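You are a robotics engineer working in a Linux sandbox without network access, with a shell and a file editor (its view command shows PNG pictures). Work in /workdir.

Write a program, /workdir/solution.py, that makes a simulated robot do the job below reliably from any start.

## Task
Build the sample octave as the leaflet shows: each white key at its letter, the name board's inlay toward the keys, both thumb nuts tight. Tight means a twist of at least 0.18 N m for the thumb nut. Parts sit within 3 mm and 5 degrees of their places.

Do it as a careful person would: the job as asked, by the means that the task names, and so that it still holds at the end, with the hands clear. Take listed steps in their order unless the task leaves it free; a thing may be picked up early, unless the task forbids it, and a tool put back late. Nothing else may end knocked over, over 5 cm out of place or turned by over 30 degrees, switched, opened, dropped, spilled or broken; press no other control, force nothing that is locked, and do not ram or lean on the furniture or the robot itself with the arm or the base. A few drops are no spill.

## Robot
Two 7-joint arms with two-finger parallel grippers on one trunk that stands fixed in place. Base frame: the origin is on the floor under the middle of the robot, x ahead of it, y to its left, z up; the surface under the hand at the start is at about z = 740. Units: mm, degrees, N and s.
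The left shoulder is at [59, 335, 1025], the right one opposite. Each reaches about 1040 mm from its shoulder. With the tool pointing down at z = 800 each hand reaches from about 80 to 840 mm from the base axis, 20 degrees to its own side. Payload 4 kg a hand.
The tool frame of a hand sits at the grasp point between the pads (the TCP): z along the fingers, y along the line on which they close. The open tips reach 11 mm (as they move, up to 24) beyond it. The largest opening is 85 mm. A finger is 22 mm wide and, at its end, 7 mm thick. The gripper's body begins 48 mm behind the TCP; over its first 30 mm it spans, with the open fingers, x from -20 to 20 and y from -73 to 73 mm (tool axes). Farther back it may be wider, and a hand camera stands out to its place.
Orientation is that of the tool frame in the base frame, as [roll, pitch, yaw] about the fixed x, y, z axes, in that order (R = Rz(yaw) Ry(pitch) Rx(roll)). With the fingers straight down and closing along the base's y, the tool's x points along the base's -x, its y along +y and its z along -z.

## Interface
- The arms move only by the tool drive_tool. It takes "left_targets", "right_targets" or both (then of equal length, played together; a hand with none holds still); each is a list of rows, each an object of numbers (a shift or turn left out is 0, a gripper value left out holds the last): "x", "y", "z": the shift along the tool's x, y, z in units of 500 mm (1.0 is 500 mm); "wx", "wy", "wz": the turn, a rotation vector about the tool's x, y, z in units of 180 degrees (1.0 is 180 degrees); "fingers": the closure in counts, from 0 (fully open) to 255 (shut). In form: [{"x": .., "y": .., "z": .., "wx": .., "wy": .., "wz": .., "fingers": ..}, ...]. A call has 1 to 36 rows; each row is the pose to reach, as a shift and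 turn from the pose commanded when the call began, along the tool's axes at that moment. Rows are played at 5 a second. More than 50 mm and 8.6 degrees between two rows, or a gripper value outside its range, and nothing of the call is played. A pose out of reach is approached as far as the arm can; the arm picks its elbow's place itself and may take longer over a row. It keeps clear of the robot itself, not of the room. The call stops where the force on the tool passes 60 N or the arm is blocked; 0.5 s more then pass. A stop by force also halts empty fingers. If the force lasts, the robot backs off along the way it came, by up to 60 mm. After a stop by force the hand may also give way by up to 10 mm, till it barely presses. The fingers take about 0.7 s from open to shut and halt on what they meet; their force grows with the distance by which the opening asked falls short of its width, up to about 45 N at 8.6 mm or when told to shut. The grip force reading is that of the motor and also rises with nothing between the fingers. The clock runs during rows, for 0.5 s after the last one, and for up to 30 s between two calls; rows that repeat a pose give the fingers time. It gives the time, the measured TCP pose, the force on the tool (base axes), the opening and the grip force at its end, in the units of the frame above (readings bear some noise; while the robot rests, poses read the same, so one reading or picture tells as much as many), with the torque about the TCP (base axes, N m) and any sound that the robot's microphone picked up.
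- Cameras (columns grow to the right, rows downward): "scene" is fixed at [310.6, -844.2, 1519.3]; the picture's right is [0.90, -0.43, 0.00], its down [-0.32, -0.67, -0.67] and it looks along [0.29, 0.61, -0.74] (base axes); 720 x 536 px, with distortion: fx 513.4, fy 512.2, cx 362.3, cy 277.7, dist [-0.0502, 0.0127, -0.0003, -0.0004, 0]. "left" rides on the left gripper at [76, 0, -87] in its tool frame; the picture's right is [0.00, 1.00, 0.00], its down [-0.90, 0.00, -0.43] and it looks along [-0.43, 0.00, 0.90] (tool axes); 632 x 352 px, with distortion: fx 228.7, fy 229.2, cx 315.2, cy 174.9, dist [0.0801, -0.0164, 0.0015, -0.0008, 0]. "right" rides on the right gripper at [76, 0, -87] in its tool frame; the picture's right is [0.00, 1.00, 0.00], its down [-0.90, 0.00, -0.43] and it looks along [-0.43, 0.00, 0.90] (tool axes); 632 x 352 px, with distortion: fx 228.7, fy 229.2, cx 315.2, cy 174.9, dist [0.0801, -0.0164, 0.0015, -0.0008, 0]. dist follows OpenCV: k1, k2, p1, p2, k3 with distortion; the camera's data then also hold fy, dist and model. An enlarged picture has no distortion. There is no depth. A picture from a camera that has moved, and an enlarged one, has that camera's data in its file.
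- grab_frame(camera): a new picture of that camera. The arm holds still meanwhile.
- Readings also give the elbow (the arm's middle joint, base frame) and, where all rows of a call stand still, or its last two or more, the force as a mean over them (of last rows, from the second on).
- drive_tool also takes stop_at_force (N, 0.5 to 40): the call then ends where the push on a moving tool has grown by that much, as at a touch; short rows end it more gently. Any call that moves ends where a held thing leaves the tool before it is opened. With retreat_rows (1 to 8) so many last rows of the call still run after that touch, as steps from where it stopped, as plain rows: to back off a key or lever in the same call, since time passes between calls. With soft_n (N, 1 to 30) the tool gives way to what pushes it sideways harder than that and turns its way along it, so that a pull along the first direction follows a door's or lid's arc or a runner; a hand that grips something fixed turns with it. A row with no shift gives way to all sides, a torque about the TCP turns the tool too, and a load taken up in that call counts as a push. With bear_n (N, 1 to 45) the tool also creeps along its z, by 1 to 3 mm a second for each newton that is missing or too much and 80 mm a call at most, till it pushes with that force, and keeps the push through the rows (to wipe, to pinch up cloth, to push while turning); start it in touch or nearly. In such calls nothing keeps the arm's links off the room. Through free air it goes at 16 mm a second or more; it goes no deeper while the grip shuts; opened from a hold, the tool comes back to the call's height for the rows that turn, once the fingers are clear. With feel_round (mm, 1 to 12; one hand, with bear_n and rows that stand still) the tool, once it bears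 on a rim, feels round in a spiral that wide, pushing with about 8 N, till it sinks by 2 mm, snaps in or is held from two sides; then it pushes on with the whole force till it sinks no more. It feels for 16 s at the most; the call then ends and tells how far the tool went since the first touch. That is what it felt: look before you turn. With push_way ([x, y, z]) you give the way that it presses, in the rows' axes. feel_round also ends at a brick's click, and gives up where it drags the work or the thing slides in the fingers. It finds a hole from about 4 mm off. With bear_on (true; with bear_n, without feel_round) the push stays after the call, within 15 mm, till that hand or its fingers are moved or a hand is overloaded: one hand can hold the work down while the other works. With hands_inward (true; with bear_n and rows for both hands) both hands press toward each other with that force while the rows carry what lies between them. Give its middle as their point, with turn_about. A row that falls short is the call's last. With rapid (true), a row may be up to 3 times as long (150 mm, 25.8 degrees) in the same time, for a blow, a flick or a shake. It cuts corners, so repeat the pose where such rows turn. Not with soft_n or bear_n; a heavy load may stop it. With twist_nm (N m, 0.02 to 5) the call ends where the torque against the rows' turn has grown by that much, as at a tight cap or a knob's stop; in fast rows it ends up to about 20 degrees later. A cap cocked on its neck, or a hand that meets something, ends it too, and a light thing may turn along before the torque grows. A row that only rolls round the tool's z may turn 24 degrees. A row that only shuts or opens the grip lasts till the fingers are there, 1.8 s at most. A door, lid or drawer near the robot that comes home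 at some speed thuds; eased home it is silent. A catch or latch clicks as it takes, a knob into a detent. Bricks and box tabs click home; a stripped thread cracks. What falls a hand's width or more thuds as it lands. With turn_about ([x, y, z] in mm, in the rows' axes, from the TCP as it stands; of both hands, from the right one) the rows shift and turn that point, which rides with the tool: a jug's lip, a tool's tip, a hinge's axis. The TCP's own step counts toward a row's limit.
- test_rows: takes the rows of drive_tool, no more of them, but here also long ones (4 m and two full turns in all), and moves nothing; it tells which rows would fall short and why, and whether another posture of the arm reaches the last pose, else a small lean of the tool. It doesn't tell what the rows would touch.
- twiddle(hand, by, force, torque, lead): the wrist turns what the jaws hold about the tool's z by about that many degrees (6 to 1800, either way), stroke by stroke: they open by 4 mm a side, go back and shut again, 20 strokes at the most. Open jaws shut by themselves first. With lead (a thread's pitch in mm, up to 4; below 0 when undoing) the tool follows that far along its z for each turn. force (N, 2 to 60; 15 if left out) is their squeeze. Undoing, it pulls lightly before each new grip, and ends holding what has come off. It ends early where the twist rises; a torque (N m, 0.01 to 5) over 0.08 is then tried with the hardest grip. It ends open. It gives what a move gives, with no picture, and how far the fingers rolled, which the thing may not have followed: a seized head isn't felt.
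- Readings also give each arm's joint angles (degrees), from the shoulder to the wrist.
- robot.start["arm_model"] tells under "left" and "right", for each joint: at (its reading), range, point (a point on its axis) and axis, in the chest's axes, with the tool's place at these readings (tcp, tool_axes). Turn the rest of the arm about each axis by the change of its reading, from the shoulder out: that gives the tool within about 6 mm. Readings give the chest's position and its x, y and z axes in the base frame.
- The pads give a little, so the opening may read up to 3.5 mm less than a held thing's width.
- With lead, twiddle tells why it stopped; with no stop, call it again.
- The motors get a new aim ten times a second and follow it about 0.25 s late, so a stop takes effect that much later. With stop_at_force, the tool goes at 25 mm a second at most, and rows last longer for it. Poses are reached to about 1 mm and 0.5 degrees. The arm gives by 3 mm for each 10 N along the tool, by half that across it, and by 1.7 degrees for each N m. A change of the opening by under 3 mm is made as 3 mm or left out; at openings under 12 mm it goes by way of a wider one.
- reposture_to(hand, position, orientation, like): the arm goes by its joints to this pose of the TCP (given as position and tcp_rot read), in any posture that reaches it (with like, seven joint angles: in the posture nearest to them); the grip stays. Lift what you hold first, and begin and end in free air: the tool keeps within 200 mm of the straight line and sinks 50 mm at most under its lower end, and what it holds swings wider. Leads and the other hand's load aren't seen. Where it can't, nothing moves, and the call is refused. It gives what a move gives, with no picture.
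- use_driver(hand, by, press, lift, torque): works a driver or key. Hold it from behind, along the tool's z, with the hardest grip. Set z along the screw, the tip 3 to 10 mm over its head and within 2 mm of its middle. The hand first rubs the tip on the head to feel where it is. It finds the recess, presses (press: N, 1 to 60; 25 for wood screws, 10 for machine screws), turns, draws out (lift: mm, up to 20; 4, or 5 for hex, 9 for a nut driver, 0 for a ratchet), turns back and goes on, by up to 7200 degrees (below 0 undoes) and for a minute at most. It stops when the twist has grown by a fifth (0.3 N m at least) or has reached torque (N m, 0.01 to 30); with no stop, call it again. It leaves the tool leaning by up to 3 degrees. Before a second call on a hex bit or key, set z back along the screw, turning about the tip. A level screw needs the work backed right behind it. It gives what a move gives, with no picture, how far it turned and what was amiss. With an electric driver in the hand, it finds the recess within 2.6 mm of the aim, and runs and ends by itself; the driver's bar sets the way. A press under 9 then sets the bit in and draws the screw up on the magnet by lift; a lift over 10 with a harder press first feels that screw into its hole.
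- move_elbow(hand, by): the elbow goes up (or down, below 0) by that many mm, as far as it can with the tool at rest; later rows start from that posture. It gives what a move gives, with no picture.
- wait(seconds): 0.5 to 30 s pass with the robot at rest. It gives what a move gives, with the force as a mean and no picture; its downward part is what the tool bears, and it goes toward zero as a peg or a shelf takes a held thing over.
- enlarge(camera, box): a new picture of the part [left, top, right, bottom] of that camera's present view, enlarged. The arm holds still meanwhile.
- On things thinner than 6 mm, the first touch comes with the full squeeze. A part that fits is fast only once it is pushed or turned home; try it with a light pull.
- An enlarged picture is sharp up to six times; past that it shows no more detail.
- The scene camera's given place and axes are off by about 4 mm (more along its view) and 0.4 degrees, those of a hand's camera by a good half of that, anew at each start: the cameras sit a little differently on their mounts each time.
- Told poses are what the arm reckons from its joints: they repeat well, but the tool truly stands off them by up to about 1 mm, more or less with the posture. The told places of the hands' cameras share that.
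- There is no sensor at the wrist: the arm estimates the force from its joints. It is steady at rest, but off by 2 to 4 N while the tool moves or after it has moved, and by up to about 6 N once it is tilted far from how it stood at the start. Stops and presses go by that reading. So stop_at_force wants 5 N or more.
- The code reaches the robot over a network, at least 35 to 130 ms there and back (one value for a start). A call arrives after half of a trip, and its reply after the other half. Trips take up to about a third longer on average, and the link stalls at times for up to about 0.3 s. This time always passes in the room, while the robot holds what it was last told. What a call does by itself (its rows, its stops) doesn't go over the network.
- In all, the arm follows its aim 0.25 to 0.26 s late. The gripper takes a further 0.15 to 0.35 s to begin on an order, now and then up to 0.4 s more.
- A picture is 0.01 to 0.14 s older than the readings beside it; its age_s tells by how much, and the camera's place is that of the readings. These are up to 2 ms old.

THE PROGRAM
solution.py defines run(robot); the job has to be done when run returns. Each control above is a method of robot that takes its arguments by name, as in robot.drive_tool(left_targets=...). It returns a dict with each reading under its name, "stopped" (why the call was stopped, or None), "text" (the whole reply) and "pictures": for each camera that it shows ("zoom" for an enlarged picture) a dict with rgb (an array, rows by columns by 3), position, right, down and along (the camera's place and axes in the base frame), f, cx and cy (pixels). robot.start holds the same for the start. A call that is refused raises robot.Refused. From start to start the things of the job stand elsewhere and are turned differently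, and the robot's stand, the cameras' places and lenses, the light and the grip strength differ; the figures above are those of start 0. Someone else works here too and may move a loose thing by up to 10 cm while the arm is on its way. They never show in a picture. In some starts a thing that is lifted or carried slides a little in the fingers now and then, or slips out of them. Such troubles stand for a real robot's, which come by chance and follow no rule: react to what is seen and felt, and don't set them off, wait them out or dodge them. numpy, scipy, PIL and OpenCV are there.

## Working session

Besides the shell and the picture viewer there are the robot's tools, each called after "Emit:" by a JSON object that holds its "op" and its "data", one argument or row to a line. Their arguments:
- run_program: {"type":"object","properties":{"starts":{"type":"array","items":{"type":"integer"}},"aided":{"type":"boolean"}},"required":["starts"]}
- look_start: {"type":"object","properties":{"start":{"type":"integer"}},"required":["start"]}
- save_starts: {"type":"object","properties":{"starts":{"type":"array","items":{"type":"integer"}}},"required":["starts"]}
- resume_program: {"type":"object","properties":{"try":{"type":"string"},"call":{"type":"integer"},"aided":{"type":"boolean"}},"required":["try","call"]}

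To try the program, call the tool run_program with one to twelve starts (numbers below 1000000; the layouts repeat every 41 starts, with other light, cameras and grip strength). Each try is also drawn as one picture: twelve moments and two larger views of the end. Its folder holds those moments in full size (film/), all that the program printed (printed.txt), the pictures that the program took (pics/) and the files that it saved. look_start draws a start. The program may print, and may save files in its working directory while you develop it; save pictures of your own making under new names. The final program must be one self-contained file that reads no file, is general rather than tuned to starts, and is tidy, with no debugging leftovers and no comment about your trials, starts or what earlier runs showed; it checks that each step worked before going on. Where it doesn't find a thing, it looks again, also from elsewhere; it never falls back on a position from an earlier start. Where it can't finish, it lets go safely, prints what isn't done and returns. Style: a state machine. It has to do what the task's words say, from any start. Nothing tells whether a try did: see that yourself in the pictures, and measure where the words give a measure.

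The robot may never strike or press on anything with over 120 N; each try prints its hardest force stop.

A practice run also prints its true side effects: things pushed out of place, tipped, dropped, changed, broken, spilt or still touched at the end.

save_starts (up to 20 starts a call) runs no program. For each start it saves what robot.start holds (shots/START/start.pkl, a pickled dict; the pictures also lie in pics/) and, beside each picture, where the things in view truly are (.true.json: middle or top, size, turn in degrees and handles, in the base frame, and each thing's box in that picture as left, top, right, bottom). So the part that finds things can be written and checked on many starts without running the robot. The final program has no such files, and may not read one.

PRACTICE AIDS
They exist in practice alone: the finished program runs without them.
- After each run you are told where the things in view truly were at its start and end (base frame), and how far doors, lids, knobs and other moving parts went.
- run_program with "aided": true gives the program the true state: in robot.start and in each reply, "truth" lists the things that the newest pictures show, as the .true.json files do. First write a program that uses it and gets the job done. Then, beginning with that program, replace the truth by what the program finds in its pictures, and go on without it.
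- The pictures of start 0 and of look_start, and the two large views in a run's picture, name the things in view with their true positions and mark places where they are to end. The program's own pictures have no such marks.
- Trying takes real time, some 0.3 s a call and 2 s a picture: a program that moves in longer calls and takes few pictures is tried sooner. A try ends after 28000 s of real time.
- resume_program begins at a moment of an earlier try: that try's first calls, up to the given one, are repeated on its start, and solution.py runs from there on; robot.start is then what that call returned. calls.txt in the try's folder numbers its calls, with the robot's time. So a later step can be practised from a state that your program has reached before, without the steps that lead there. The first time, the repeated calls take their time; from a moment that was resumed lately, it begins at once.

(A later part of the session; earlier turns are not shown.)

```bash
cd /workdir && cat src/e_chart.py src/f_bench.py
```

```text
# ----------------------------------------------------------------------------------- finding

ON_TABLE = (5, 5, 0.01, 0.001, 0.001, 2)
LEAST_RATING = 0.2
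LEAFLET_LEAN = 20


def tint(colours):
    """Colours as two hues and a brightness, on scales that suit the changes of the light."""
    red, green, blue = np.moveaxis(np.log(np.asarray(colours, np.float32) + 12), -1, 0)
    return np.stack([(red - green) / 0.085, (blue - green) / 0.13, (red + green + blue) / 0.8], -1)


def paint_shares(view):
    """For each paint, how likely each pixel is to show it, from 0 to 255."""
    samples = [(paint, COLOURS[paint]) for paint in ("table", "white", "wood", "black", "brass", "brown", "felt")]
    samples += [("table", (60, 80, 65)), ("black", (18, 20, 18)), ("black", (24, 37, 30)),
                ("black", (40, 38, 26)), ("black", (85, 85, 88)), ("black", (140, 140, 148)),
                ("brass", (255, 240, 120)), ("brass", (150, 105, 25)), ("brown", (65, 42, 32)),
                ("hole", (85, 76, 50))]
    tints = tint(view.image / view.camera.gain)
    likely = {}
    for paint, colour in samples:
        likely[paint] = np.maximum(likely.get(paint, 0), np.exp(-0.5 * ((tints - tint(colour)) ** 2).sum(-1)))
    total = sum(likely.values()) + 0.01
    return {paint: np.uint8(255 * value / total) for paint, value in likely.items()}


def colour_gain(views):
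    """The cast of a camera, from the green of the table in its views."""
    pixels = np.vstack([view.image[::4, ::4].reshape(-1, 3) for view in views])
    green = pixels[(pixels[:, 1] > 1.08 * pixels[:, [0, 2]].max(1)) & (pixels[:, 1] > 40)]
    return np.median(green, 0) / COLOURS["table"] if len(green) > 500 else np.ones(3)


@lru_cache(maxsize=None)
def stencil(shape):
    """Points on a shape's top with their paint and height, and points on the table round it."""
    low, high = shape.low.min(0), shape.high.max(0)
    spots = np.random.default_rng(0).uniform(low - 8, high + 8, (4000, 3)) * (1, 1, 0)
    eye = np.array([0, 0, 1e5])
    distance, paint, _ = shape.cast(eye, unit(spots - eye))
    outside = np.maximum(shape.low[:, :2] - spots[:, None, :2], spots[:, None, :2] - shape.high[:, :2]).max(2).min(1)
    groups = [[("table", 0, spot) for spot in spots[(outside > 3) & (outside < 8) & half, :2][:100]]
              for half in (spots[:, 1] > 0, spots[:, 1] < 0)]
    for index in np.unique(paint[paint > 0]):
        on = np.flatnonzero(paint == index)
        if len(on) > 0.06 * np.count_nonzero(paint):
            groups.append([(PAINTS[index], 8 * round((eye[2] - distance[k]) / 8), spots[k, :2]) for k in on[:200]])
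    return groups


class Chart:
    """The table seen from above, pieced together from views, in square cells."""

    CELL = 2.0
    CORNER = np.array([0.0, -1100.0])
    SIZE = (650, 1100)

    def __init__(self, views):
        self.views, self.shares, self.weights, self.layers = views, [], [], {}
        for view in views:
            rows, columns = view.image.shape[:2]
            pixels = np.stack(np.meshgrid(np.arange(2, columns, 4.0), np.arange(2, rows, 4.0)), -1)
            rays = view.rays(pixels.reshape(-1, 2))
            weight = np.maximum(-rays[:, 2], 0) ** 10 * (view.cast([], rays)[1] > 0)
            weight = cv2.erode(np.float32(weight).reshape(pixels.shape[:2]), np.ones((5, 5)))
            self.weights.append(cv2.resize(weight, (columns, rows)))
            self.shares.append(paint_shares(view))
        self.taken = np.zeros(self.SIZE, np.uint8)

    def cells(self, points):
        return np.clip(np.rint((points - self.CORNER) / self.CELL).astype(int), 0, np.array(self.SIZE) - 1)

    def layer(self, paint, height):
        """How surely each cell shows that paint at that height; the table counts if any view shows it."""
        if (paint, height) not in self.layers:
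            best, total, weights = np.zeros((3, *self.SIZE), np.float32)
            plane = np.array([[0, self.CELL, self.CORNER[0]], [self.CELL, 0, self.CORNER[1]],
                              [0, 0, TABLE + height], [0, 0, 1]])
            for view, shares, weight in zip(self.views, self.shares, self.weights):
                lens = np.array([[view.focal, 0, view.centre[0]], [0, view.focal, view.centre[1]], [0, 0, 1]])
                shown, weight = (cv2.warpPerspective(image, lens @ inverse(view.pose)[:3] @ plane, self.SIZE[::-1],
                                                     flags=cv2.INTER_LINEAR | cv2.WARP_INVERSE_MAP)
                                 for image in (shares[paint], weight))
                np.maximum(best, shown * (weight > 1e-4), out=best)
                total += shown * weight
                weights += weight
            self.layers[paint, height] = (best if paint == "table" else total / (weights + 1e-6)) / 255
        return self.layers[paint, height]

    def take(self, body):
        """Marks the cells under a known body, so that nothing else is found there."""
        for solid in body.shape.solids:
            corners = self.cells(moved(body.pose, np.vstack([solid.lower, solid.upper]))[:, :2])
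            cv2.fillConvexPoly(self.taken, cv2.convexHull(np.int32(corners[:, ::-1])), 1)

    def scores(self, shape, spots, yaw, count):
        """How well the shape, turned by yaw, fits at each of the spots, by `count` points of each kind."""
        axes, start = upright(0, 0, 0, yaw)[:2, :2], self.cells(spots) @ (self.SIZE[1], 1)
        bare, free, means = self.layer("table", 0).ravel(), 1 - self.taken.ravel(), []
        for group in stencil(shape):
            total = 0
            for paint, height, point in group[:count]:
                cell = start + np.rint(axes @ point / self.CELL).astype(int) @ (self.SIZE[1], 1)
                value = self.layer(paint, height).take(cell, mode="clip")
                vacant = free.take(cell, mode="clip")
                if paint == "table":
                    value = np.maximum(value, 0.6 * (1 - vacant))
                else:
                    value = (0.2 + 0.8 * value) * (1 - bare.take(cell, mode="clip")) * vacant
                total = total + value
            means.append(total / len(group[:count]))
        means = [np.sqrt(means[0] * means[1]), *means[2:]]
        return np.prod(means, 0) ** (1 / len(means))

    def candidates(self, shape, count):
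        """The best few places for an upright shape, as (score, pose), no two on the same spot."""
        size = shape.high.max(0) - shape.low.min(0)
        stride = int(np.clip(size[1] / 12, 2, 4))
        paint, height, centre = min((point for group in stencil(shape)[2:] for point in group),
                                    key=lambda point: np.linalg.norm(point[2]))
        likely = cv2.dilate(self.layer(paint, height), np.ones((3, 3))) * (1 - self.taken)
        spots = np.argwhere(likely[::stride, ::stride] > 0.25) * stride * self.CELL + self.CORNER
        if not len(spots):
            return []
        step = 360 / round(size[0] / 2) if size[0] > 1.2 * size[1] else 360
        yaws = np.arange(0, 360, step)
        rough = np.array([self.scores(shape, spots, yaw, 16) for yaw in yaws])
        best, found = rough.max(0), []
        while len(found) < count and best.max() > 0.2:
            spot, yaw = spots[best.argmax()], yaws[rough[:, best.argmax()].argmax()]
            axes = upright(0, 0, 0, yaw)[:2, :2]
            around = np.mgrid[-size[0] / 8 - 2:size[0] / 8 + 3:2, -4:5:2].reshape(2, -1).T @ axes.T + spot
            turns = yaw + np.array([0, -0.5, 0.5, -1, 1]) * min(step, 4)
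            fine = np.array([self.scores(shape, around, turn, 200) for turn in turns])
            turn, place = np.unravel_index(fine.argmax(), fine.shape)
            cell = self.cells(around[place]) * self.CELL + self.CORNER
            found.append((float(fine.max()), upright(*cell, TABLE, turns[turn])))
            best[(abs((spots - spot) @ axes) < size[:2] / 2 + (0, 6)).all(1)] = 0
        return sorted(found, key=lambda item: -item[0])

    def find(self, shape, count, scene, earlier=(), either_way=False):
        """Up to `count` bodies of this shape that stand on the table, the best shown first.

        The `earlier` places of such bodies are tried as well as those that the chart suggests.
        """
        rated = []
        again = [(self.scores(shape, place[None, :2, 3], yaw_of(place), 200)[0], place) for place in earlier]
        for score, place in self.candidates(shape, count + 3) + again:
            trials = [Body(shape, place @ upright(0, 0, 0, yaw)) for yaw in (0, 180)[:1 + either_way]]
            shown = [settle(body, self.views, scene, 12) for body in trials]
            rated.append((score * max(shown), trials[int(np.argmax(shown))]))
        found = []
        for rating, body in sorted(rated, key=lambda item: -item[0]):
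            if rating > LEAST_RATING and len(found) < count and all(
                    clearance(body.boxes(), other.boxes()) > -3 for other in found):
                found.append(body)
                self.take(body)
        return found

    def room(self):
        """The cells of the table that bear nothing but known bodies and lie well off its edges."""
        known = cv2.dilate(self.taken, np.ones((13, 13), np.uint8))
        clear = cv2.medianBlur(np.uint8(self.layer("table", 0) > 0.5) | known, 5)
        return cv2.erode(clear, np.ones((13, 13), np.uint8))

    def leaflets(self):
        """A tall box for each large white sheet that stands on the table."""
        white = (self.layer("white", 0) + self.layer("black", 0) > 0.5) & (self.layer("table", 0) < 0.5)
        white = cv2.morphologyEx(np.uint8(white) & (1 - self.taken), cv2.MORPH_CLOSE, np.ones((5, 5)))
        count, labels = cv2.connectedComponents(cv2.morphologyEx(white, cv2.MORPH_OPEN, np.ones((21, 21))))
        found = []
        for label in range(1, count):
            if self.layer("white", 0)[labels == label].mean() > 0.4:
                cells = np.argwhere(labels == label)
                (x, y), size, yaw = cv2.minAreaRect(np.float32(cells * self.CELL + self.CORNER))
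                length, width = np.array(size) / 2 - LEAFLET_LEAN
                found.append(Body(Shape([box(-length, length, -width, width, 0, 300, "unknown")]),
                                  upright(x, y, TABLE, yaw)))
        return found


def settle(body, views, scene, extent):
    """Fits a body that stands on the table within `extent` of its pose; returns how well it shows."""
    sweep(body, views, scene, {0: (extent, 2), 1: (min(extent, 6), 2), 5: (2, 1)})
    return fit([body], views, scene, ON_TABLE)


ROUND_BACK = [(2, 4), (-0.8, 4.1), (-3, 2.8), (-3.8, 0), (-3, -2.8), (-0.8, -4.1), (2, -4)]
STROKES = {
    "A": [[(-3.8, -4.6), (0, 4.3), (3.8, -4.6)], [(-2.5, -1.9), (2.5, -1.9)]],
    "B": [[(-3.4, 0.2), (1.5, 0.2), (3.3, 2.2), (1.8, 4.2), (-3.4, 4.2), (-3.4, -4.2), (2, -4.2),
           (3.7, -2), (1.5, 0.2)]],
    "C": [[(3.6, 2.4), *ROUND_BACK, (3.6, -2.4)]],
    "D": [[(-3.4, 4.2), (1, 4.1), (3.1, 2.5), (3.7, 0), (3.1, -2.5), (1, -4.1), (-3.4, -4.2), (-3.4, 4.2)]],
    "E": [[(3.8, 4.5), (-3.3, 4.5), (-3.3, -4.5), (3.8, -4.5)], [(-3.3, 0), (3.4, 0)]],
    "F": [[(3.8, 5), (-3.2, 5), (-3.2, -5.4)], [(-3.2, -0.3), (3.6, -0.3)]],
    "G": [[(3.4, 2.6), *ROUND_BACK, (3.7, -2.8), (3.7, -0.4), (0.6, -0.4)]],
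}


def patches(body, views, middle, half_length, half_width):
    """The brightness of a level patch on a body, four samples a mm, from the two best views."""
    x, y = np.meshgrid(np.arange(half_length, -half_length, -0.25),
                       np.arange(half_width, -half_width, -0.25), indexing="ij")
    points, centre = moved(body.pose, np.dstack([x, y, 0 * x]) + middle), moved(body.pose, middle)
    clear = [view for view in views if view.shows(view.project(centre), 12)
             and view.cast([], unit(centre - view.pose[:3, 3])[None])[1][0] > 0]
    clear.sort(key=lambda view: np.linalg.norm(view.pose[:2, 3] - centre[:2]))
    return [view.colours(view.project(points)).mean(2) for view in clear[:2]]


def groove_side(block, views):
    """Above 0 if the block's groove opens to its y: there its top is broken, opposite it is smooth."""
    votes = 0.0
    for patch in patches(block, views, (70, 0, 87.6), 12, 16):
        steps = abs(np.log(patch[6:] + 20) - np.log(patch[:-6] + 20))
        votes += np.log((steps[:, :20].mean() + 0.01) / (steps[:, -20:].mean() + 0.01))
    return votes


def letter_scores(key, views):
    """How much the letter on a white key, and the side that its head stands out to, suit each name."""
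    letters, heads = patches(key, views, (57, 0, 24.2), 11, 6), patches(key, views, (-152, 0, 25.7), 15, 22)
    scores = np.zeros(len(LETTERS))
    for index, letter in enumerate(LETTERS):
        glyph = np.ones((56, 38), np.float32)
        cv2.polylines(glyph, [np.int32(np.array(line) * (4, -4) + (19, 28)) for line in STROKES[letter]], False, 0, 6)
        glyph = cv2.GaussianBlur(glyph, (0, 0), 2.5)
        scores[index] += max((cv2.matchTemplate(patch, glyph, cv2.TM_CCOEFF_NORMED).max() for patch in letters),
                             default=0)
        head = abs(np.arange(22, -22, -0.25) - head_offset(letter)) < 11.2
        scores[index] += max((np.corrcoef(patch.mean(0), head)[0, 1] for patch in heads), default=0)
    return scores


# ------------------------------------------------------------------------------------- bench

def assign(found, parts, scores):
    """Gives each part the pose of the body found that suits it, by a row of scores for each body."""
    for row, column in zip(*linear_sum_assignment(-np.reshape(scores, (len(found), len(parts))))):
        parts[column].pose = found[row].pose


class Bench:
    """What is known of the table: the frame with all that is built on it, and the loose things."""

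    def __init__(self):
        self.frame = Part("frame", FRAME, frame_shape(), [])
        self.to_do = kit()
        self.built = []
        self.stand = None
        self.leaflets = []
        self.chart = None
        self.room = None

    def loose(self):
        return [part for part in self.to_do if part.pose is not None]

    def bodies(self, *without):
        known = [self.frame, *self.loose(), self.stand, *self.leaflets]
        return [body for body in known if body is not None and body not in without]

    def boxes(self, *without):
        return np.vstack([body.boxes() for body in self.bodies(*without)])

    def has_room(self, body):
        """Whether the table lies under all of the body, free of unknown things."""
        low, high = body.shape.low.min(0), body.shape.high.max(0)
        x, y = np.meshgrid(np.linspace(low[0], high[0], 9), np.linspace(low[1], high[1], 3))
        cells = self.chart.cells(moved(body.pose, np.stack([x, y, 0 * x], -1))[..., :2])
        return bool(self.room[cells[..., 0], cells[..., 1]].all())

    def build_on(self, part, seat):
        self.to_do.remove(part)
        self.built.append((part, seat))
        self.frame.shape = joined(self.frame.shape, part.shape, seat)

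    def find_frame(self, views):
        self.chart = Chart(views)
        found = self.chart.find(self.frame.shape, 1, [], [] if self.frame.pose is None else [self.frame.pose])
        for body in found:
            self.frame.pose = body.pose
        return bool(found)

    def find_parts(self):
        """Finds anew all that is still to be built in; what doesn't show is left without a pose."""
        earlier = [(part.kind, upright(*part.pose[:2, 3], TABLE, yaw_of(part.pose))) for part in self.loose()]
        self.stand, self.leaflets = None, []
        for part in self.to_do:
            part.pose = None
        finders = {NATURAL: self.find_naturals, BLOCK: self.find_blocks, BOARD: self.find_board}
        for kind in (NATURAL, SHARP, RAIL, BLOCK, SLIP, BOARD, NUT):
            parts = [part for part in self.to_do if part.kind is kind]
            if parts:
                finders.get(kind, self.find_alike)(parts, [place for its_kind, place in earlier if its_kind is kind])
        self.leaflets = self.chart.leaflets()
        self.room = self.chart.room()

    def find_alike(self, parts, earlier):
        for part, body in zip(parts, self.chart.find(parts[0].shape, len(parts), self.bodies(), earlier)):
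            part.pose = body.pose

    def find_naturals(self, parts, earlier):
        found = self.chart.find(natural_shape(), len(parts), self.bodies(), earlier)
        columns = [LETTERS.index(part.name[-1]) for part in parts]
        assign(found, parts, [letter_scores(body, self.chart.views)[columns] for body in found])

    def find_blocks(self, parts, earlier):
        """The blocks differ only in the side of their grooves, which face the keys."""
        found = self.chart.find(parts[0].shape, len(parts), self.bodies(), earlier, either_way=True)
        inward = -np.sign([part.seats[0][1, 3] for part in parts])
        assign(found, parts, [groove_side(body, self.chart.views) * inward for body in found])

    def find_board(self, parts, earlier):
        """The name board stands in its stand or on the table; its inlay tells its front."""
        board, stand = parts[0], stand_shape()
        in_stand = joined(stand, board.shape, upright(0, 0, STAND_FLOOR))
        for body in self.chart.find(in_stand, 1, self.bodies(), earlier):
            self.stand, board.pose = Body(stand, body.pose), raised(body.pose, STAND_FLOOR)
        if board.pose is None:
            self.find_alike(parts, earlier)
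        if board.pose is not None and self.inlay_votes(board, self.chart.views) < 0:
            board.pose = board.pose @ upright(0, 0, 0, 180)

    def inlay_votes(self, board, views):
        faces = [(x, y, z) for x in (-3, 0, 3) for y in (-3.9, 3.9) for z in (22, 23.5, 25)]
        return preference(board, Body(board.shape, board.pose @ upright(0, 0, 0, 180)),
                          moved(board.pose, faces), views, self.bodies(board))
```

```bash
cd /workdir && cat src/g_arms.py src/h_plan.py
```

```text
# -------------------------------------------------------------------------------------- arms

UPPER_ARM, FOREARM, WRIST = 421.0, 314.0, 310.0
CAMERA_PLACE = np.array([76.0, 0.0, -87.0])
CAMERA_AIM = unit(np.array([-0.32, 0.0, 0.95]))
WHOLE_VIEW, FAR_VIEW = (0, 0, 632, 352), (136, 20, 496, 220)
SHUT = 255


class Trouble(Exception):
    """Something didn't go as planned; the robot has to get clear and look afresh."""


def attitude(yaw, tilt=0.0, roll=0.0):
    """Fingers down and the camera towards `yaw`; with a tilt the fingers point that way, too."""
    return pose(turn=(0, 0, yaw)) @ pose(turn=(roll, 0, 0)) @ pose(turn=(0, -tilt, 0)) @ np.diag([1.0, -1, -1, 1])


def shoulder_to_wrist(hand, tool):
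    return tool[:3, 3] - WRIST * tool[:3, 2] - (59, 335 * SIDE[hand], 1025)


def heading(hand, tool):
    """The yaw of the tool, counted within the range of the wrist, and its angle to the arm."""
    arm = shoulder_to_wrist(hand, tool)
    bearing = np.degrees(np.arctan2(arm[1], arm[0]))
    twist = wrapped(np.degrees(np.arctan2(tool[0, 1], -tool[1, 1])) - bearing)
    return bearing + twist, twist


def reaches(hand, tool):
    """Whether the arm gets there with its elbow up and its wrist neither straight nor wound up."""
    arm = shoulder_to_wrist(hand, tool)
    span = np.linalg.norm(arm)
    if not 300 < span < 718 or arm[0] < 60 or abs(heading(hand, tool)[1]) > 152:
        return False
    forearm = np.arcsin(arm[2] / span) - np.arccos((span ** 2 + FOREARM ** 2 - UPPER_ARM ** 2) / (2 * span * FOREARM))
    fingers = np.arctan2(tool[2, 2], tool[:2, 2] @ unit(arm[:2]))
    return 4 < np.degrees(forearm - fingers) < 108


def between(hand, start, end, shares):
    """Poses on the straight way, turning about the vertical the way round that the wrist can."""
    yaws = [heading(hand, tool)[0] for tool in (start, end)]
    leans = [pose(turn=(0, 0, -yaw)) @ tool for yaw, tool in zip(yaws, (start, end))]
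    change = turn_of(inverse(leans[0]) @ leans[1])
    poses = []
    for share in shares:
        tool = pose(turn=(0, 0, yaws[0] + share * (yaws[1] - yaws[0]))) @ leans[0] @ pose(turn=share * change)
        tool[:3, 3] = start[:3, 3] + share * (end[:3, 3] - start[:3, 3])
        poses.append(tool)
    return poses


def way(hand, start, end, pace):
    """A pose for each row of a move that begins and ends gently; pace 1 is the arm's fastest."""
    samples = [start, *between(hand, start, end, (0.25, 0.5, 0.75, 1))]
    turn = sum(np.linalg.norm(turn_of(inverse(a) @ b)) for a, b in zip(samples, samples[1:]))
    rows = max(np.linalg.norm(end[:3, 3] - start[:3, 3]) / 47, turn / 8) / pace
    if rows <= 1:
        return [end]
    speeds = np.r_[0.5, np.ones(int(np.ceil(rows)) - 1), 0.5]
    return between(hand, start, end, np.cumsum(speeds) / speeds.sum())


def rows_for(start, poses):
    steps = (inverse(start) @ tool for tool in poses)
    return [dict(zip(("x", "y", "z", "wx", "wy", "wz"), map(float, np.r_[step[:3, 3] / 500, turn_of(step) / 180])))
            for step in steps]


def viewpoint(hand, target, distance, yaw=0.0, roll=0.0):
    """A pose within reach from which the hand's camera looks down at the target, or None."""
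    for tilt in (18, 8, 28, -2, 38, -12, 48):
        tool = attitude(yaw, tilt, roll)
        tool[:3, 3] = target - tool[:3, :3] @ (CAMERA_PLACE + distance * CAMERA_AIM)
        if reaches(hand, tool):
            return tool
    return None


def rest_pose(hand):
    return pose((470, 520 * SIDE[hand], 1030)) @ attitude(0, 10)


class Arms:
    """The robot's controls, in poses."""

    def __init__(self, robot):
        self.robot, self.reading = robot, robot.start
        self.cameras = {hand: Camera() for hand in HANDS}

    def call(self, control, **arguments):
        try:
            self.reading = {**self.reading, **getattr(self.robot, control)(**arguments)}
        except self.robot.Refused as refusal:
            raise Trouble(f"{control} was refused: {refusal}") from None
        return self.reading

    def tool(self, hand):
        turn = Rotation.from_euler("xyz", self.reading[f"{hand}_tcp_rot"], degrees=True)
        return pose(self.reading[f"{hand}_position"], turn.as_rotvec(degrees=True))

    def opening(self, hand):
        return float(self.reading[f"{hand}_width"])

    def unfold(self, hand):
        """Brings the arm to rest in its working posture, elbow up and camera on the far side."""
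        self.call("reposture_to", hand=hand, position=rest_pose(hand)[:3, 3].tolist(), orientation=[180, -10, 0],
                  like=[-27 * SIDE[hand], 10, 0, 105, 0, 55, 0])

    def wound_up(self, hand):
        """Whether the arm has drifted from its working posture."""
        angles = self.reading[f"{hand}_joint angles"]
        return angles[1] < 0 or abs(angles[2]) > 45

    def drive(self, ways, opening=None, **options):
        """Plays the poses given for each hand; returns why that was stopped, if it was."""
        length = max(map(len, ways.values())) + 1
        ways = {hand: poses + poses[-1:] * (length - len(poses)) for hand, poses in ways.items()}
        for chunk in np.array_split(np.arange(length), 1 + length // 23):
            targets = {f"{hand}_targets": rows_for(self.tool(hand), [poses[k] for k in chunk])
                       for hand, poses in ways.items()}
            if opening is not None:
                for rows in targets.values():
                    rows[0]["fingers"] = closure(opening)
            if self.call("drive_tool", **targets, **options)["stopped"]:
                return self.reading["stopped"]
        return None

    def travel(self, routes, pace=1.0, opening=None):
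        """Takes each hand through its waypoints in free air."""
        ways = {}
        for hand, route in routes.items():
            stops = [self.tool(hand), *route]
            ways[hand] = [tool for a, b in zip(stops, stops[1:]) for tool in way(hand, a, b, pace)]
        stopped = self.drive(ways, opening)
        if stopped:
            raise Trouble(stopped)
        for hand, route in routes.items():
            miss = inverse(self.tool(hand)) @ route[-1]
            if np.linalg.norm(miss[:3, 3]) > 12 or np.linalg.norm(turn_of(miss)) > 4:
                raise Trouble(f"the {hand} arm fell short")

    def move(self, hand, *route, pace=1.0, opening=None):
        self.travel({hand: route}, pace, opening)

    def feel(self, hand, target, force):
        """Moves slowly until the target or a touch; returns how far above the target it ends."""
        self.drive({hand: way(hand, self.tool(hand), target, 0.12)}, stop_at_force=force)
        return self.tool(hand)[2, 3] - target[2, 3]

    def set_fingers(self, hand, opening):
        self.call("drive_tool", **{f"{hand}_targets": [{"fingers": closure(opening)}]})

    def look(self, hand, window=WHOLE_VIEW):
        picture = self.call("enlarge", camera=hand, box=list(window))["pictures"]["zoom"]
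        return View(picture, self.cameras[hand], Body(hand_shape(round(self.opening(hand))), self.tool(hand)))


def closure(opening):
    """The finger counts for an opening in mm."""
    return int(round(np.interp(opening, (0, 11.2, 21.2, 31.5, 45.2, 65.2, 85), (SHUT, 220, 190, 160, 120, 60, 0))))


# ---------------------------------------------------------------------------------- planning

HOVER = 62.0
TILTS = (0, 8, -8, 16, -16, 24, -24, 32, -32, 40, -40, 48, 56)

# tool: the pose of the TCP in the part's axes. seat: the target in the frame's axes, or None
# for a place on the table. release: how far above the target the fingers have to let go.
Grip = namedtuple("Grip", "hand tool opening cost")
Transfer = namedtuple("Transfer", "part grip target seat release")


def hand_boxes(tool, opening):
    return Body(hand_shape(round(opening)), tool).boxes()


def grips(part):
    """Every grip that the part offers, the surest first."""
    kind, found = part.kind, []
    axes = upright(NATURAL_PIN + 8.85, 0, 0, 90) if kind is FRAME else np.eye(4)
    yaws = range(0, 360, 45) if kind is NUT else (0, 180)
    for (rank, (x, top)), depth, yaw, tilt in itertools.product(enumerate(kind.spots), kind.depths, yaws, TILTS):
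        corner = 10 * np.clip(tilt / 24, -1, 1)
        tool = axes @ pose((x, 0, top - depth)) @ attitude(yaw, tilt) @ pose((corner, 0, -fingertip(kind.width)))
        end_hidden = kind in (RAIL, BLOCK, SLIP, BOARD) and (x > 0) != (yaw == 0)
        cost = 3 * rank + abs(tilt) / 3 + (tilt < 0) + (kind.depths[0] - depth) / 4 + 9 * end_hidden
        found += [Grip(hand, tool, kind.width + spare, cost + extra)
                  for hand in HANDS for spare, extra in ((14, 0), (8, 2), (5, 7))]
    return sorted(found, key=lambda grip: grip.cost)


def in_reach(grip, where):
    return all(reaches(grip.hand, raised(where @ grip.tool, height)) for height in (0, HOVER + 15))


def can_grip(part, grip, where, obstacles):
    """Whether the hand can come down on the part at that pose with its fingers open."""
    return in_reach(grip, where) and all(
        clearance(hand_boxes(raised(where @ grip.tool, height), grip.opening), obstacles) > 1.5
        for height in (0, 25, 50))


def release_height(part, grip, target, obstacles):
    """How far above its seat the part must be let go for the fingers to stay clear, or None."""
    if not in_reach(grip, target) or part.kind is NUT and abs(grip.tool[2, 2]) < 0.999:
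        return None
    for height in (0, 3, 6, 9.2, 10.5):
        boxes = hand_boxes(raised(target @ grip.tool, height + part.kind.give), part.kind.width + 2)
        if clearance(boxes, obstacles) > 0.5:
            return height
    return None


class Planner:
    """Finds the next transfer that brings a part nearer to its seat."""

    def __init__(self, bench):
        self.bench = bench

    def picks(self, part, *without):
        obstacles = self.bench.boxes(part, *without)
        return [grip for grip in grips(part) if can_grip(part, grip, part.pose, obstacles)]

    def fittings(self, part, choice):
        """The transfers onto the frame that these grips allow, the best first."""
        obstacles, rated = self.bench.boxes(part), []
        for grip, seat in itertools.product(choice, part.seats):
            target = self.bench.frame.pose @ seat
            release = release_height(part, grip, target, obstacles)
            if release is not None:
                turn = heading(grip.hand, target @ grip.tool)[0] - heading(grip.hand, part.pose @ grip.tool)[0]
                strain = sum(np.linalg.norm(shoulder_to_wrist(grip.hand, where @ grip.tool)) / 150
                             + abs(heading(grip.hand, where @ grip.tool)[1]) / 40 for where in (part.pose, target))
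                rated.append((grip.cost + release / 2 + abs(turn) / 60 + strain,
                              Transfer(part, grip, target, seat, release)))
        return [transfer for _, transfer in sorted(rated, key=lambda item: item[0])]

    def free_places(self, part, yaws):
        """Places on the table with room for the part, the nearest first."""
        obstacles, here = self.bench.boxes(part), part.pose[:3, 3]
        berth = 20 + part.shape.high[:, 2].max() / 3
        places = [upright(x, y, TABLE, yaw) for x in range(260, 760, 40) for y in range(-720, 721, 40) for yaw in yaws]
        for place in sorted(places, key=lambda place: np.linalg.norm(place[:3, 3] - here)):
            body = Body(part.shape, place)
            if self.bench.has_room(body) and clearance(body.boxes(), obstacles, 60) > berth:
                yield place

    def set_down(self, part, choice, yaws, suits):
        """A transfer with one of these grips to the nearest free place that suits, or None."""
        obstacles = self.bench.boxes(part)
        for place in self.free_places(part, yaws):
            grip = next((grip for grip in choice if can_grip(part, grip, place, obstacles)), None)
            if grip is not None and suits(place):
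                return Transfer(part, grip, place, None, 0)
        return None

    def put_back(self, part, grip):
        """A transfer to the table for a part that is in the hand."""
        transfer = self.set_down(part, [grip], yaw_of(part.pose) + np.array([0, 90, -90]), lambda place: True)
        if transfer is None:
            raise Trouble(f"there is no room for the {part.name}")
        return transfer

    def next_transfer(self, part):
        choice = self.picks(part)
        if not choice:
            return self.make_way(part)
        direct = self.fittings(part, choice)
        if direct and direct[0].grip.cost < 14:
            return direct[0]
        return self.by_way_of_table(part, choice) or (direct[0] if direct else None)

    def by_way_of_table(self, part, choice):
        """Sets the part down where it can be gripped anew in a way that suits its seat."""
        obstacles = self.bench.boxes(part)
        second = [transfer.grip for transfer in self.fittings(part, [grip for grip in grips(part) if grip.cost < 8])]
        own, final = yaw_of(part.pose), yaw_of(self.bench.frame.pose @ part.seats[0])
        return self.set_down(part, choice[:90], (own, final, final + 90, final - 90), lambda place: any(
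            can_grip(part, grip, place, obstacles) for grip in second[:60]))

    def make_way(self, part):
        """Moves aside the loose part that keeps the hand from this one."""
        others = [other for other in self.bench.loose() if other is not part]
        for other in sorted(others, key=lambda other: clearance(other.boxes(), part.boxes(), 150))[:4]:
            wanted = self.picks(part, other)
            if wanted:
                hand = hand_boxes(part.pose @ wanted[0].tool, wanted[0].opening)
                transfer = self.aside(other, hand)
                if transfer:
                    return transfer
        return None

    def aside(self, part, needed):
        """A transfer that takes the part well clear of the boxes that are needed."""
        own = yaw_of(part.pose)
        return self.set_down(part, self.picks(part)[:90], (own, own + 90, own - 90),
                             lambda place: clearance(Body(part.shape, place).boxes(), needed, 30) > 25)

    def frame_transfer(self):
        """Draws the frame near enough for upright hands to reach all over it; None if it is."""
        frame = self.bench.frame
        nuts = [part.pose[1, 3] - frame.pose[1, 3] for part in self.bench.loose() if part.kind is NUT]
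        turner = "left" if sum(nuts) > 0 else "right"
        needs = [(turner, (POST_X, side * FLANK_Y, 125)) for side in (1, -1) if nuts]
        needs += [(hand, (NATURAL_PIN - 20, -75 * SIDE[hand], 125)) for hand in HANDS]
        for distance in range(0, 300, 10):
            if all(np.linalg.norm(shoulder_to_wrist(
                    hand, pose(moved(frame.pose, point) - (distance, 0, 0)) @ attitude(0))) < 692
                    for hand, point in needs):
                break
        if distance < 30:
            return None
        obstacles, options = self.bench.boxes(frame, *self.bench.leaflets), []
        for aside in sorted(range(-40, 41, 8), key=abs):
            sweep_boxes = np.vstack([Body(frame.shape, pose((-distance * k / 8, aside * k / 8, 0)) @ frame.pose).boxes()[:1]
                                     for k in range(1, 9)])
            options.append((clearance(sweep_boxes, obstacles), pose((-distance, aside, 0)) @ frame.pose, sweep_boxes))
        gap, target, sweep_boxes = max(options, key=lambda option: option[0])
        if gap < 2:
            return self.aside(min(self.bench.loose(), key=lambda part: clearance(part.boxes(), sweep_boxes)), sweep_boxes)
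        choice = [grip for grip in self.picks(frame) if in_reach(grip, target)]
        if not choice:
            return None
        return Transfer(frame, min(choice, key=lambda grip: grip.cost + abs(heading(
            grip.hand, target @ grip.tool)[1]) / 40), target, None, 0)

    def route(self, hand, start, end, opening, part=None, hold=None):
        """Waypoints up, across and down, no higher than the hand and what it holds need."""
        obstacles = self.bench.boxes(part)
        shares = np.linspace(0, 1, 4 + int(np.linalg.norm(end[:3, 3] - start[:3, 3]) / 25
                                           + abs(heading(hand, end)[0] - heading(hand, start)[0]) / 6))
        for level in np.arange(min(start[2, 3], end[2, 3]), TABLE + 330, 12):
            above = [raised(tool, max(level - tool[2, 3], 0)) for tool in (start, end)]
            tools = between(hand, *above, shares)
            boxes = [hand_boxes(tool, opening) for tool in tools]
            if part is not None:
                boxes += [Body(part.shape, tool @ inverse(hold)).boxes() for tool in tools]
            if clearance(np.vstack(boxes), obstacles) > 5.5:
                return [*above, end]
        raise Trouble("there is no free way")
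```

```bash
cd /workdir && cat src/i_job.py
```

```text
# --------------------------------------------------------------------------------------- job

class State(Enum):
    UNFOLD = auto()
    CALIBRATE = auto()
    SURVEY = auto()
    CHOOSE = auto()
    APPROACH = auto()
    GRIP = auto()
    DRAW = auto()
    CARRY = auto()
    AIM = auto()
    LOWER = auto()
    SCREW = auto()
    RELEASE = auto()
    CHECK = auto()
    RECOVER = auto()
    FINISH = auto()
    DONE = auto()


PAD_VIEWS = ((500, 330), (540, 420), (580, 240))
SURVEY_ROWS = ((760, 42), (660, 25), (560, 12), (480, -6))
SURVEY_COLUMNS = {"left": (540, 370, 200, 30), "right": (-140, -310, -480, -650)}
SURVEY_SHIFTS = (0, 55, -55)
MOST_TRIES, MOST_SURVEYS = 8, 14
NUT_TORQUE = 0.3
MOST_MISSES = 2


class Job:
    """The state machine: each state is a method that returns the next state."""

    def __init__(self, robot):
        self.arms, self.bench = Arms(robot), Bench()
        self.planner = Planner(self.bench)
        self.transfer = None
        self.hold = None
        self.likeness = None
        self.target = None
        self.misses = 0
        self.surveys = 0
        self.searches = 0
        self.frame_drawn = False

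    def run(self, state=State.UNFOLD):
        while state is not State.DONE:
            try:
                state = getattr(self, state.name.lower())()
            except Trouble as trouble:
                print(f"{state.name.lower()}: {trouble}")
                state = State.FINISH if state is State.RECOVER else State.RECOVER

    # ---- helpers

    def go(self, hand, end, opening):
        """Takes an empty hand to a pose, over whatever is in the way."""
        wide = max(opening, self.arms.opening(hand))
        self.arms.move(hand, *self.planner.route(hand, self.arms.tool(hand), end, wide), opening=opening)

    def rest(self, hand):
        if np.linalg.norm((self.arms.tool(hand) - rest_pose(hand))[:3, 3]) > 30:
            self.go(hand, rest_pose(hand), 85)
        if self.arms.wound_up(hand):
            self.arms.unfold(hand)

    def look_over_table(self, shift):
        """Pictures of the whole table, both hands moving abreast."""
        views = []
        for row, (x, tilt) in enumerate(SURVEY_ROWS):
            for column in (0, 1, 2, 3) if row % 2 == 0 else (3, 2, 1, 0):
                routes = {}
                for hand in HANDS:
                    tool = attitude(0, tilt)
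                    tool[:3, 3] = (x, SURVEY_COLUMNS[hand][column] + shift, 1120) - tool[:3, :3] @ CAMERA_PLACE
                    routes[hand] = [tool]
                self.arms.travel(routes, opening=85)
                views += [self.arms.look(hand, FAR_VIEW) for hand in HANDS]
        return views

    def find_frame_in(self, view, *scene):
        """The frame's pose as this view shows it, errors of the view included."""
        frame = self.bench.frame
        seen = Body(frame.shape, frame.pose)
        scene = [*self.bench.bodies(frame, self.transfer.part), *scene]
        sweep(seen, [view], scene, {0: (6, 1.5), 1: (6, 1.5), 5: (1.5, 0.75)}, (170, 0, 0))
        if fit([seen], [view], scene, (3, 3, 1, 0.1, 0.1, 1), pivot=(170, 0, DECK)) < SHOWS_WELL:
            raise Trouble("the frame is not where it was")
        frame.pose = upright(*seen.pose[:2, 3], TABLE, yaw_of(seen.pose))
        return seen.pose

    def measure_hold(self, view):
        """Finds where the part lies in the fingers; it may have slid or swung in them."""
        part = self.transfer.part
        hold, shown = self.likeness.find(view)
        if shown < 0.15:
            raise Trouble(f"the {part.name} doesn't show in the hand")
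        self.hold = hold
        return Body(part.shape, view.tool @ inverse(hold))

    def holding(self):
        part, grip = self.transfer[:2]
        return abs(self.arms.opening(grip.hand) - part.kind.width) < 3.5

    # ---- states

    def unfold(self):
        for hand in reversed(HANDS):
            self.arms.unfold(hand)
        return State.CALIBRATE

    def calibrate(self):
        """Learns how each camera sits on its hand, from the finger pads in its picture."""
        for hand in HANDS:
            for x, y in PAD_VIEWS:
                self.arms.move(hand, pose((x, y * SIDE[hand], 1030)) @ attitude(0, 15), opening=85)
                if align_camera(self.arms.look(hand)):
                    break
        return State.SURVEY

    def survey(self):
        self.surveys += 1
        if self.surveys > MOST_SURVEYS:
            return State.FINISH
        views = self.look_over_table(SURVEY_SHIFTS[(self.surveys - 1) % len(SURVEY_SHIFTS)])
        for camera in self.arms.cameras.values():
            camera.gain = colour_gain([view for view in views if view.camera is camera])
        first = self.bench.room is None
        if not self.bench.find_frame(views):
            return State.SURVEY
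        if first:
            fit([self.bench.frame], views, [], ON_TABLE, cameras=list(self.arms.cameras.values()))
            self.bench.find_frame(views)
        self.bench.find_parts()
        self.searches = self.searches + 1 if len(self.bench.loose()) < len(self.bench.to_do) else 0
        return State.SURVEY if 0 < self.searches < len(SURVEY_SHIFTS) else State.CHOOSE

    def choose(self):
        if not self.bench.to_do or self.bench.to_do[0].tries >= MOST_TRIES:
            return State.FINISH
        part = self.bench.to_do[0]
        if part.pose is None:
            return State.SURVEY
        self.transfer = None if self.frame_drawn else self.planner.frame_transfer()
        if self.transfer is None:
            self.frame_drawn = True
            self.transfer = self.planner.next_transfer(part)
            part.tries += 1
        if self.transfer is None:
            raise Trouble(f"there is no way to take the {part.name}")
        self.misses = 0
        return State.APPROACH

    def approach(self):
        """Hovers over the part and makes sure that it and its neighbours are where they were."""
        part, grip = self.transfer[:2]
        for hand in HANDS:
            if hand != grip.hand or self.arms.wound_up(hand):
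                self.rest(hand)
        self.go(grip.hand, raised(part.pose @ grip.tool, HOVER), grip.opening)
        view = self.arms.look(grip.hand)
        if settle(part, [view], self.bench.bodies(), 6) < SHOWS_WELL:
            raise Trouble(f"the {part.name} is not where it was")
        return State.GRIP

    def grip(self):
        part, grip = self.transfer[:2]
        if self.arms.feel(grip.hand, part.pose @ grip.tool, 8) > 2.5:
            raise Trouble(f"the hand met something on its way to the {part.name}")
        self.arms.set_fingers(grip.hand, 0)
        view = self.arms.look(grip.hand)
        if not self.holding() or settle(part, [view], self.bench.bodies(), 2) < SHOWS_WELL:
            raise Trouble(f"the fingers did not close on the {part.name}")
        if part is self.bench.frame:
            return State.DRAW
        self.likeness = Likeness(part, view, moved(grip.tool, (0, 0, fingertip(part.kind.width) - 5)))
        self.hold = self.likeness.hold
        return State.CARRY

    def draw(self):
        frame, grip, target = self.transfer[:3]
        start = self.arms.tool(grip.hand)
        self.arms.drive({grip.hand: way(grip.hand, start, target @ inverse(frame.pose) @ start, 0.25)})
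        drawn = self.arms.tool(grip.hand) @ inverse(start) @ frame.pose
        frame.pose = upright(*drawn[:2, 3], TABLE, yaw_of(drawn))
        self.arms.set_fingers(grip.hand, grip.opening)
        self.arms.move(grip.hand, raised(self.arms.tool(grip.hand), 110), pace=0.6)
        self.find_frame_in(self.arms.look(grip.hand))
        return State.CHOOSE

    def hover_over(self, target):
        """The tool's pose with the part just clear of all that lies round its target."""
        part, obstacles = self.transfer.part, self.bench.boxes(self.transfer.part)
        heights = np.arange(110, 9, -2.0)
        clear = [clearance(Body(part.shape, raised(target, height)).boxes(), obstacles) > 6.5 for height in heights]
        return raised(target @ self.hold, heights[max(np.argmin([*clear, False]) - 1, 0)])

    def carry(self):
        part, grip, target = self.transfer[:3]
        start = raised(self.arms.tool(grip.hand), 20)
        route = self.planner.route(grip.hand, start, self.hover_over(target), part.kind.width, part, self.hold)
        self.arms.move(grip.hand, start, pace=0.25)
        self.arms.move(grip.hand, *route, pace=0.7)
        if not self.holding():
            raise Trouble(f"the {part.name} left the fingers")
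        return State.AIM

    def aim(self):
        """Measures the held part and the frame in one picture, and lines the part up."""
        part, grip, target, seat = self.transfer[:4]
        for _ in range(3):
            view, tool = self.arms.look(grip.hand), self.arms.tool(grip.hand)
            held = self.measure_hold(view)
            if seat is not None:
                target = self.find_frame_in(view, held) @ seat
            self.target = target @ self.hold
            hover = self.hover_over(target)
            self.arms.move(grip.hand, hover, pace=0.4)
            change = inverse(tool) @ hover
            if np.linalg.norm(change[:3, 3]) < 6 and np.linalg.norm(turn_of(change)) < 1.5:
                break
        return State.LOWER

    def lower(self):
        part, grip, _, seat, release = self.transfer
        start = self.arms.tool(grip.hand)
        if part.kind is NUT and seat is not None:
            self.arms.feel(grip.hand, self.target, 6)
            return State.SCREW
        short = self.arms.feel(grip.hand, raised(self.target, release - (0 if release else 2)), 8)
        if not self.holding():
            raise Trouble(f"the {part.name} left the fingers")
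        if short < 5:
            return State.RELEASE
        self.misses += 1
        self.arms.move(grip.hand, start, pace=0.3)
        if self.misses == MOST_MISSES:
            raise Trouble(f"the {part.name} doesn't go home")
        return State.AIM

    def screw(self):
        hand = self.transfer.grip.hand
        for _ in range(6):
            reply = self.arms.call("twiddle", hand=hand, by=1500, force=20, torque=NUT_TORQUE, lead=1.0)
            if "rose to the torque" in reply["text"]:
                break
        return State.RELEASE

    def release(self):
        part, grip, target, seat = self.transfer[:4]
        self.arms.set_fingers(grip.hand, grip.opening if seat is None else part.kind.width + 4)
        self.hold, part.pose = None, target if seat is None else self.bench.frame.pose @ seat
        self.arms.move(grip.hand, raised(self.arms.tool(grip.hand), HOVER), pace=0.4)
        return State.CHOOSE if seat is None else State.CHECK

    def check(self):
        """Looks at the part from the side, where a part that sits too high shows out of line."""
        part, grip, _, seat = self.transfer[:4]
        middle = moved(part.pose, (part.shape.low.min(0) + part.shape.high.max(0)) / 2)
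        yaw = 0 if part.kind is NUT else heading(grip.hand, part.pose @ grip.tool)[0]
        tools = (viewpoint(grip.hand, middle, 230, yaw, roll * SIDE[grip.hand]) for roll in (-24, 24, -12, 12, 0))
        self.go(grip.hand, next(tool for tool in tools if tool is not None), 85)
        view = self.arms.look(grip.hand)
        place = self.find_frame_in(view, part) @ seat
        part.pose = place
        sweep(part, [view], self.bench.bodies(), {2: (14, 1.5), 4: (4, 0.5)})
        shown = fit([part], [view], self.bench.bodies(), (1, 0.2, 4, 0.2, 2, 0.1))
        corners = np.vstack([part.shape.low, part.shape.high])
        error = np.linalg.norm(moved(part.pose, corners) - moved(place, corners), axis=1).max()
        print(f"{part.name}: shown {shown:.2f} error {error:.1f}", (inverse(place) @ part.pose)[:3, 3].round(1))
        self.bench.build_on(part, seat)
        return State.CHOOSE

    def recover(self):
        """Sets down what the hand still holds, or else gets the hand clear for a new survey."""
        if self.transfer is None:
            return State.SURVEY
        part, grip = self.transfer[:2]
        if self.hold is not None and self.holding():
            if self.transfer.seat is not None:
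                part.pose = self.arms.tool(grip.hand) @ inverse(self.hold)
                self.transfer = self.planner.put_back(part, grip._replace(tool=self.hold))
                return State.CARRY
            self.arms.feel(grip.hand, self.transfer.target @ self.hold, 8)
        self.hold = None
        self.arms.set_fingers(grip.hand, max(grip.opening, self.arms.opening(grip.hand)))
        tool = self.arms.tool(grip.hand)
        self.arms.move(grip.hand, raised(tool, max(TABLE + 200 - tool[2, 3], 0)), pace=0.4)
        self.rest(grip.hand)
        self.transfer = None
        return State.SURVEY

    def finish(self):
        for hand in HANDS if self.bench.frame.pose is not None else ():
            try:
                self.rest(hand)
            except Trouble as trouble:
                print(f"finish: {trouble}")
        if self.bench.to_do:
            print("Not done:", ", ".join(part.name for part in self.bench.to_do))
        else:
            print("The octave is built.")
        return State.DONE


def run(robot):
    Job(robot).run()
```

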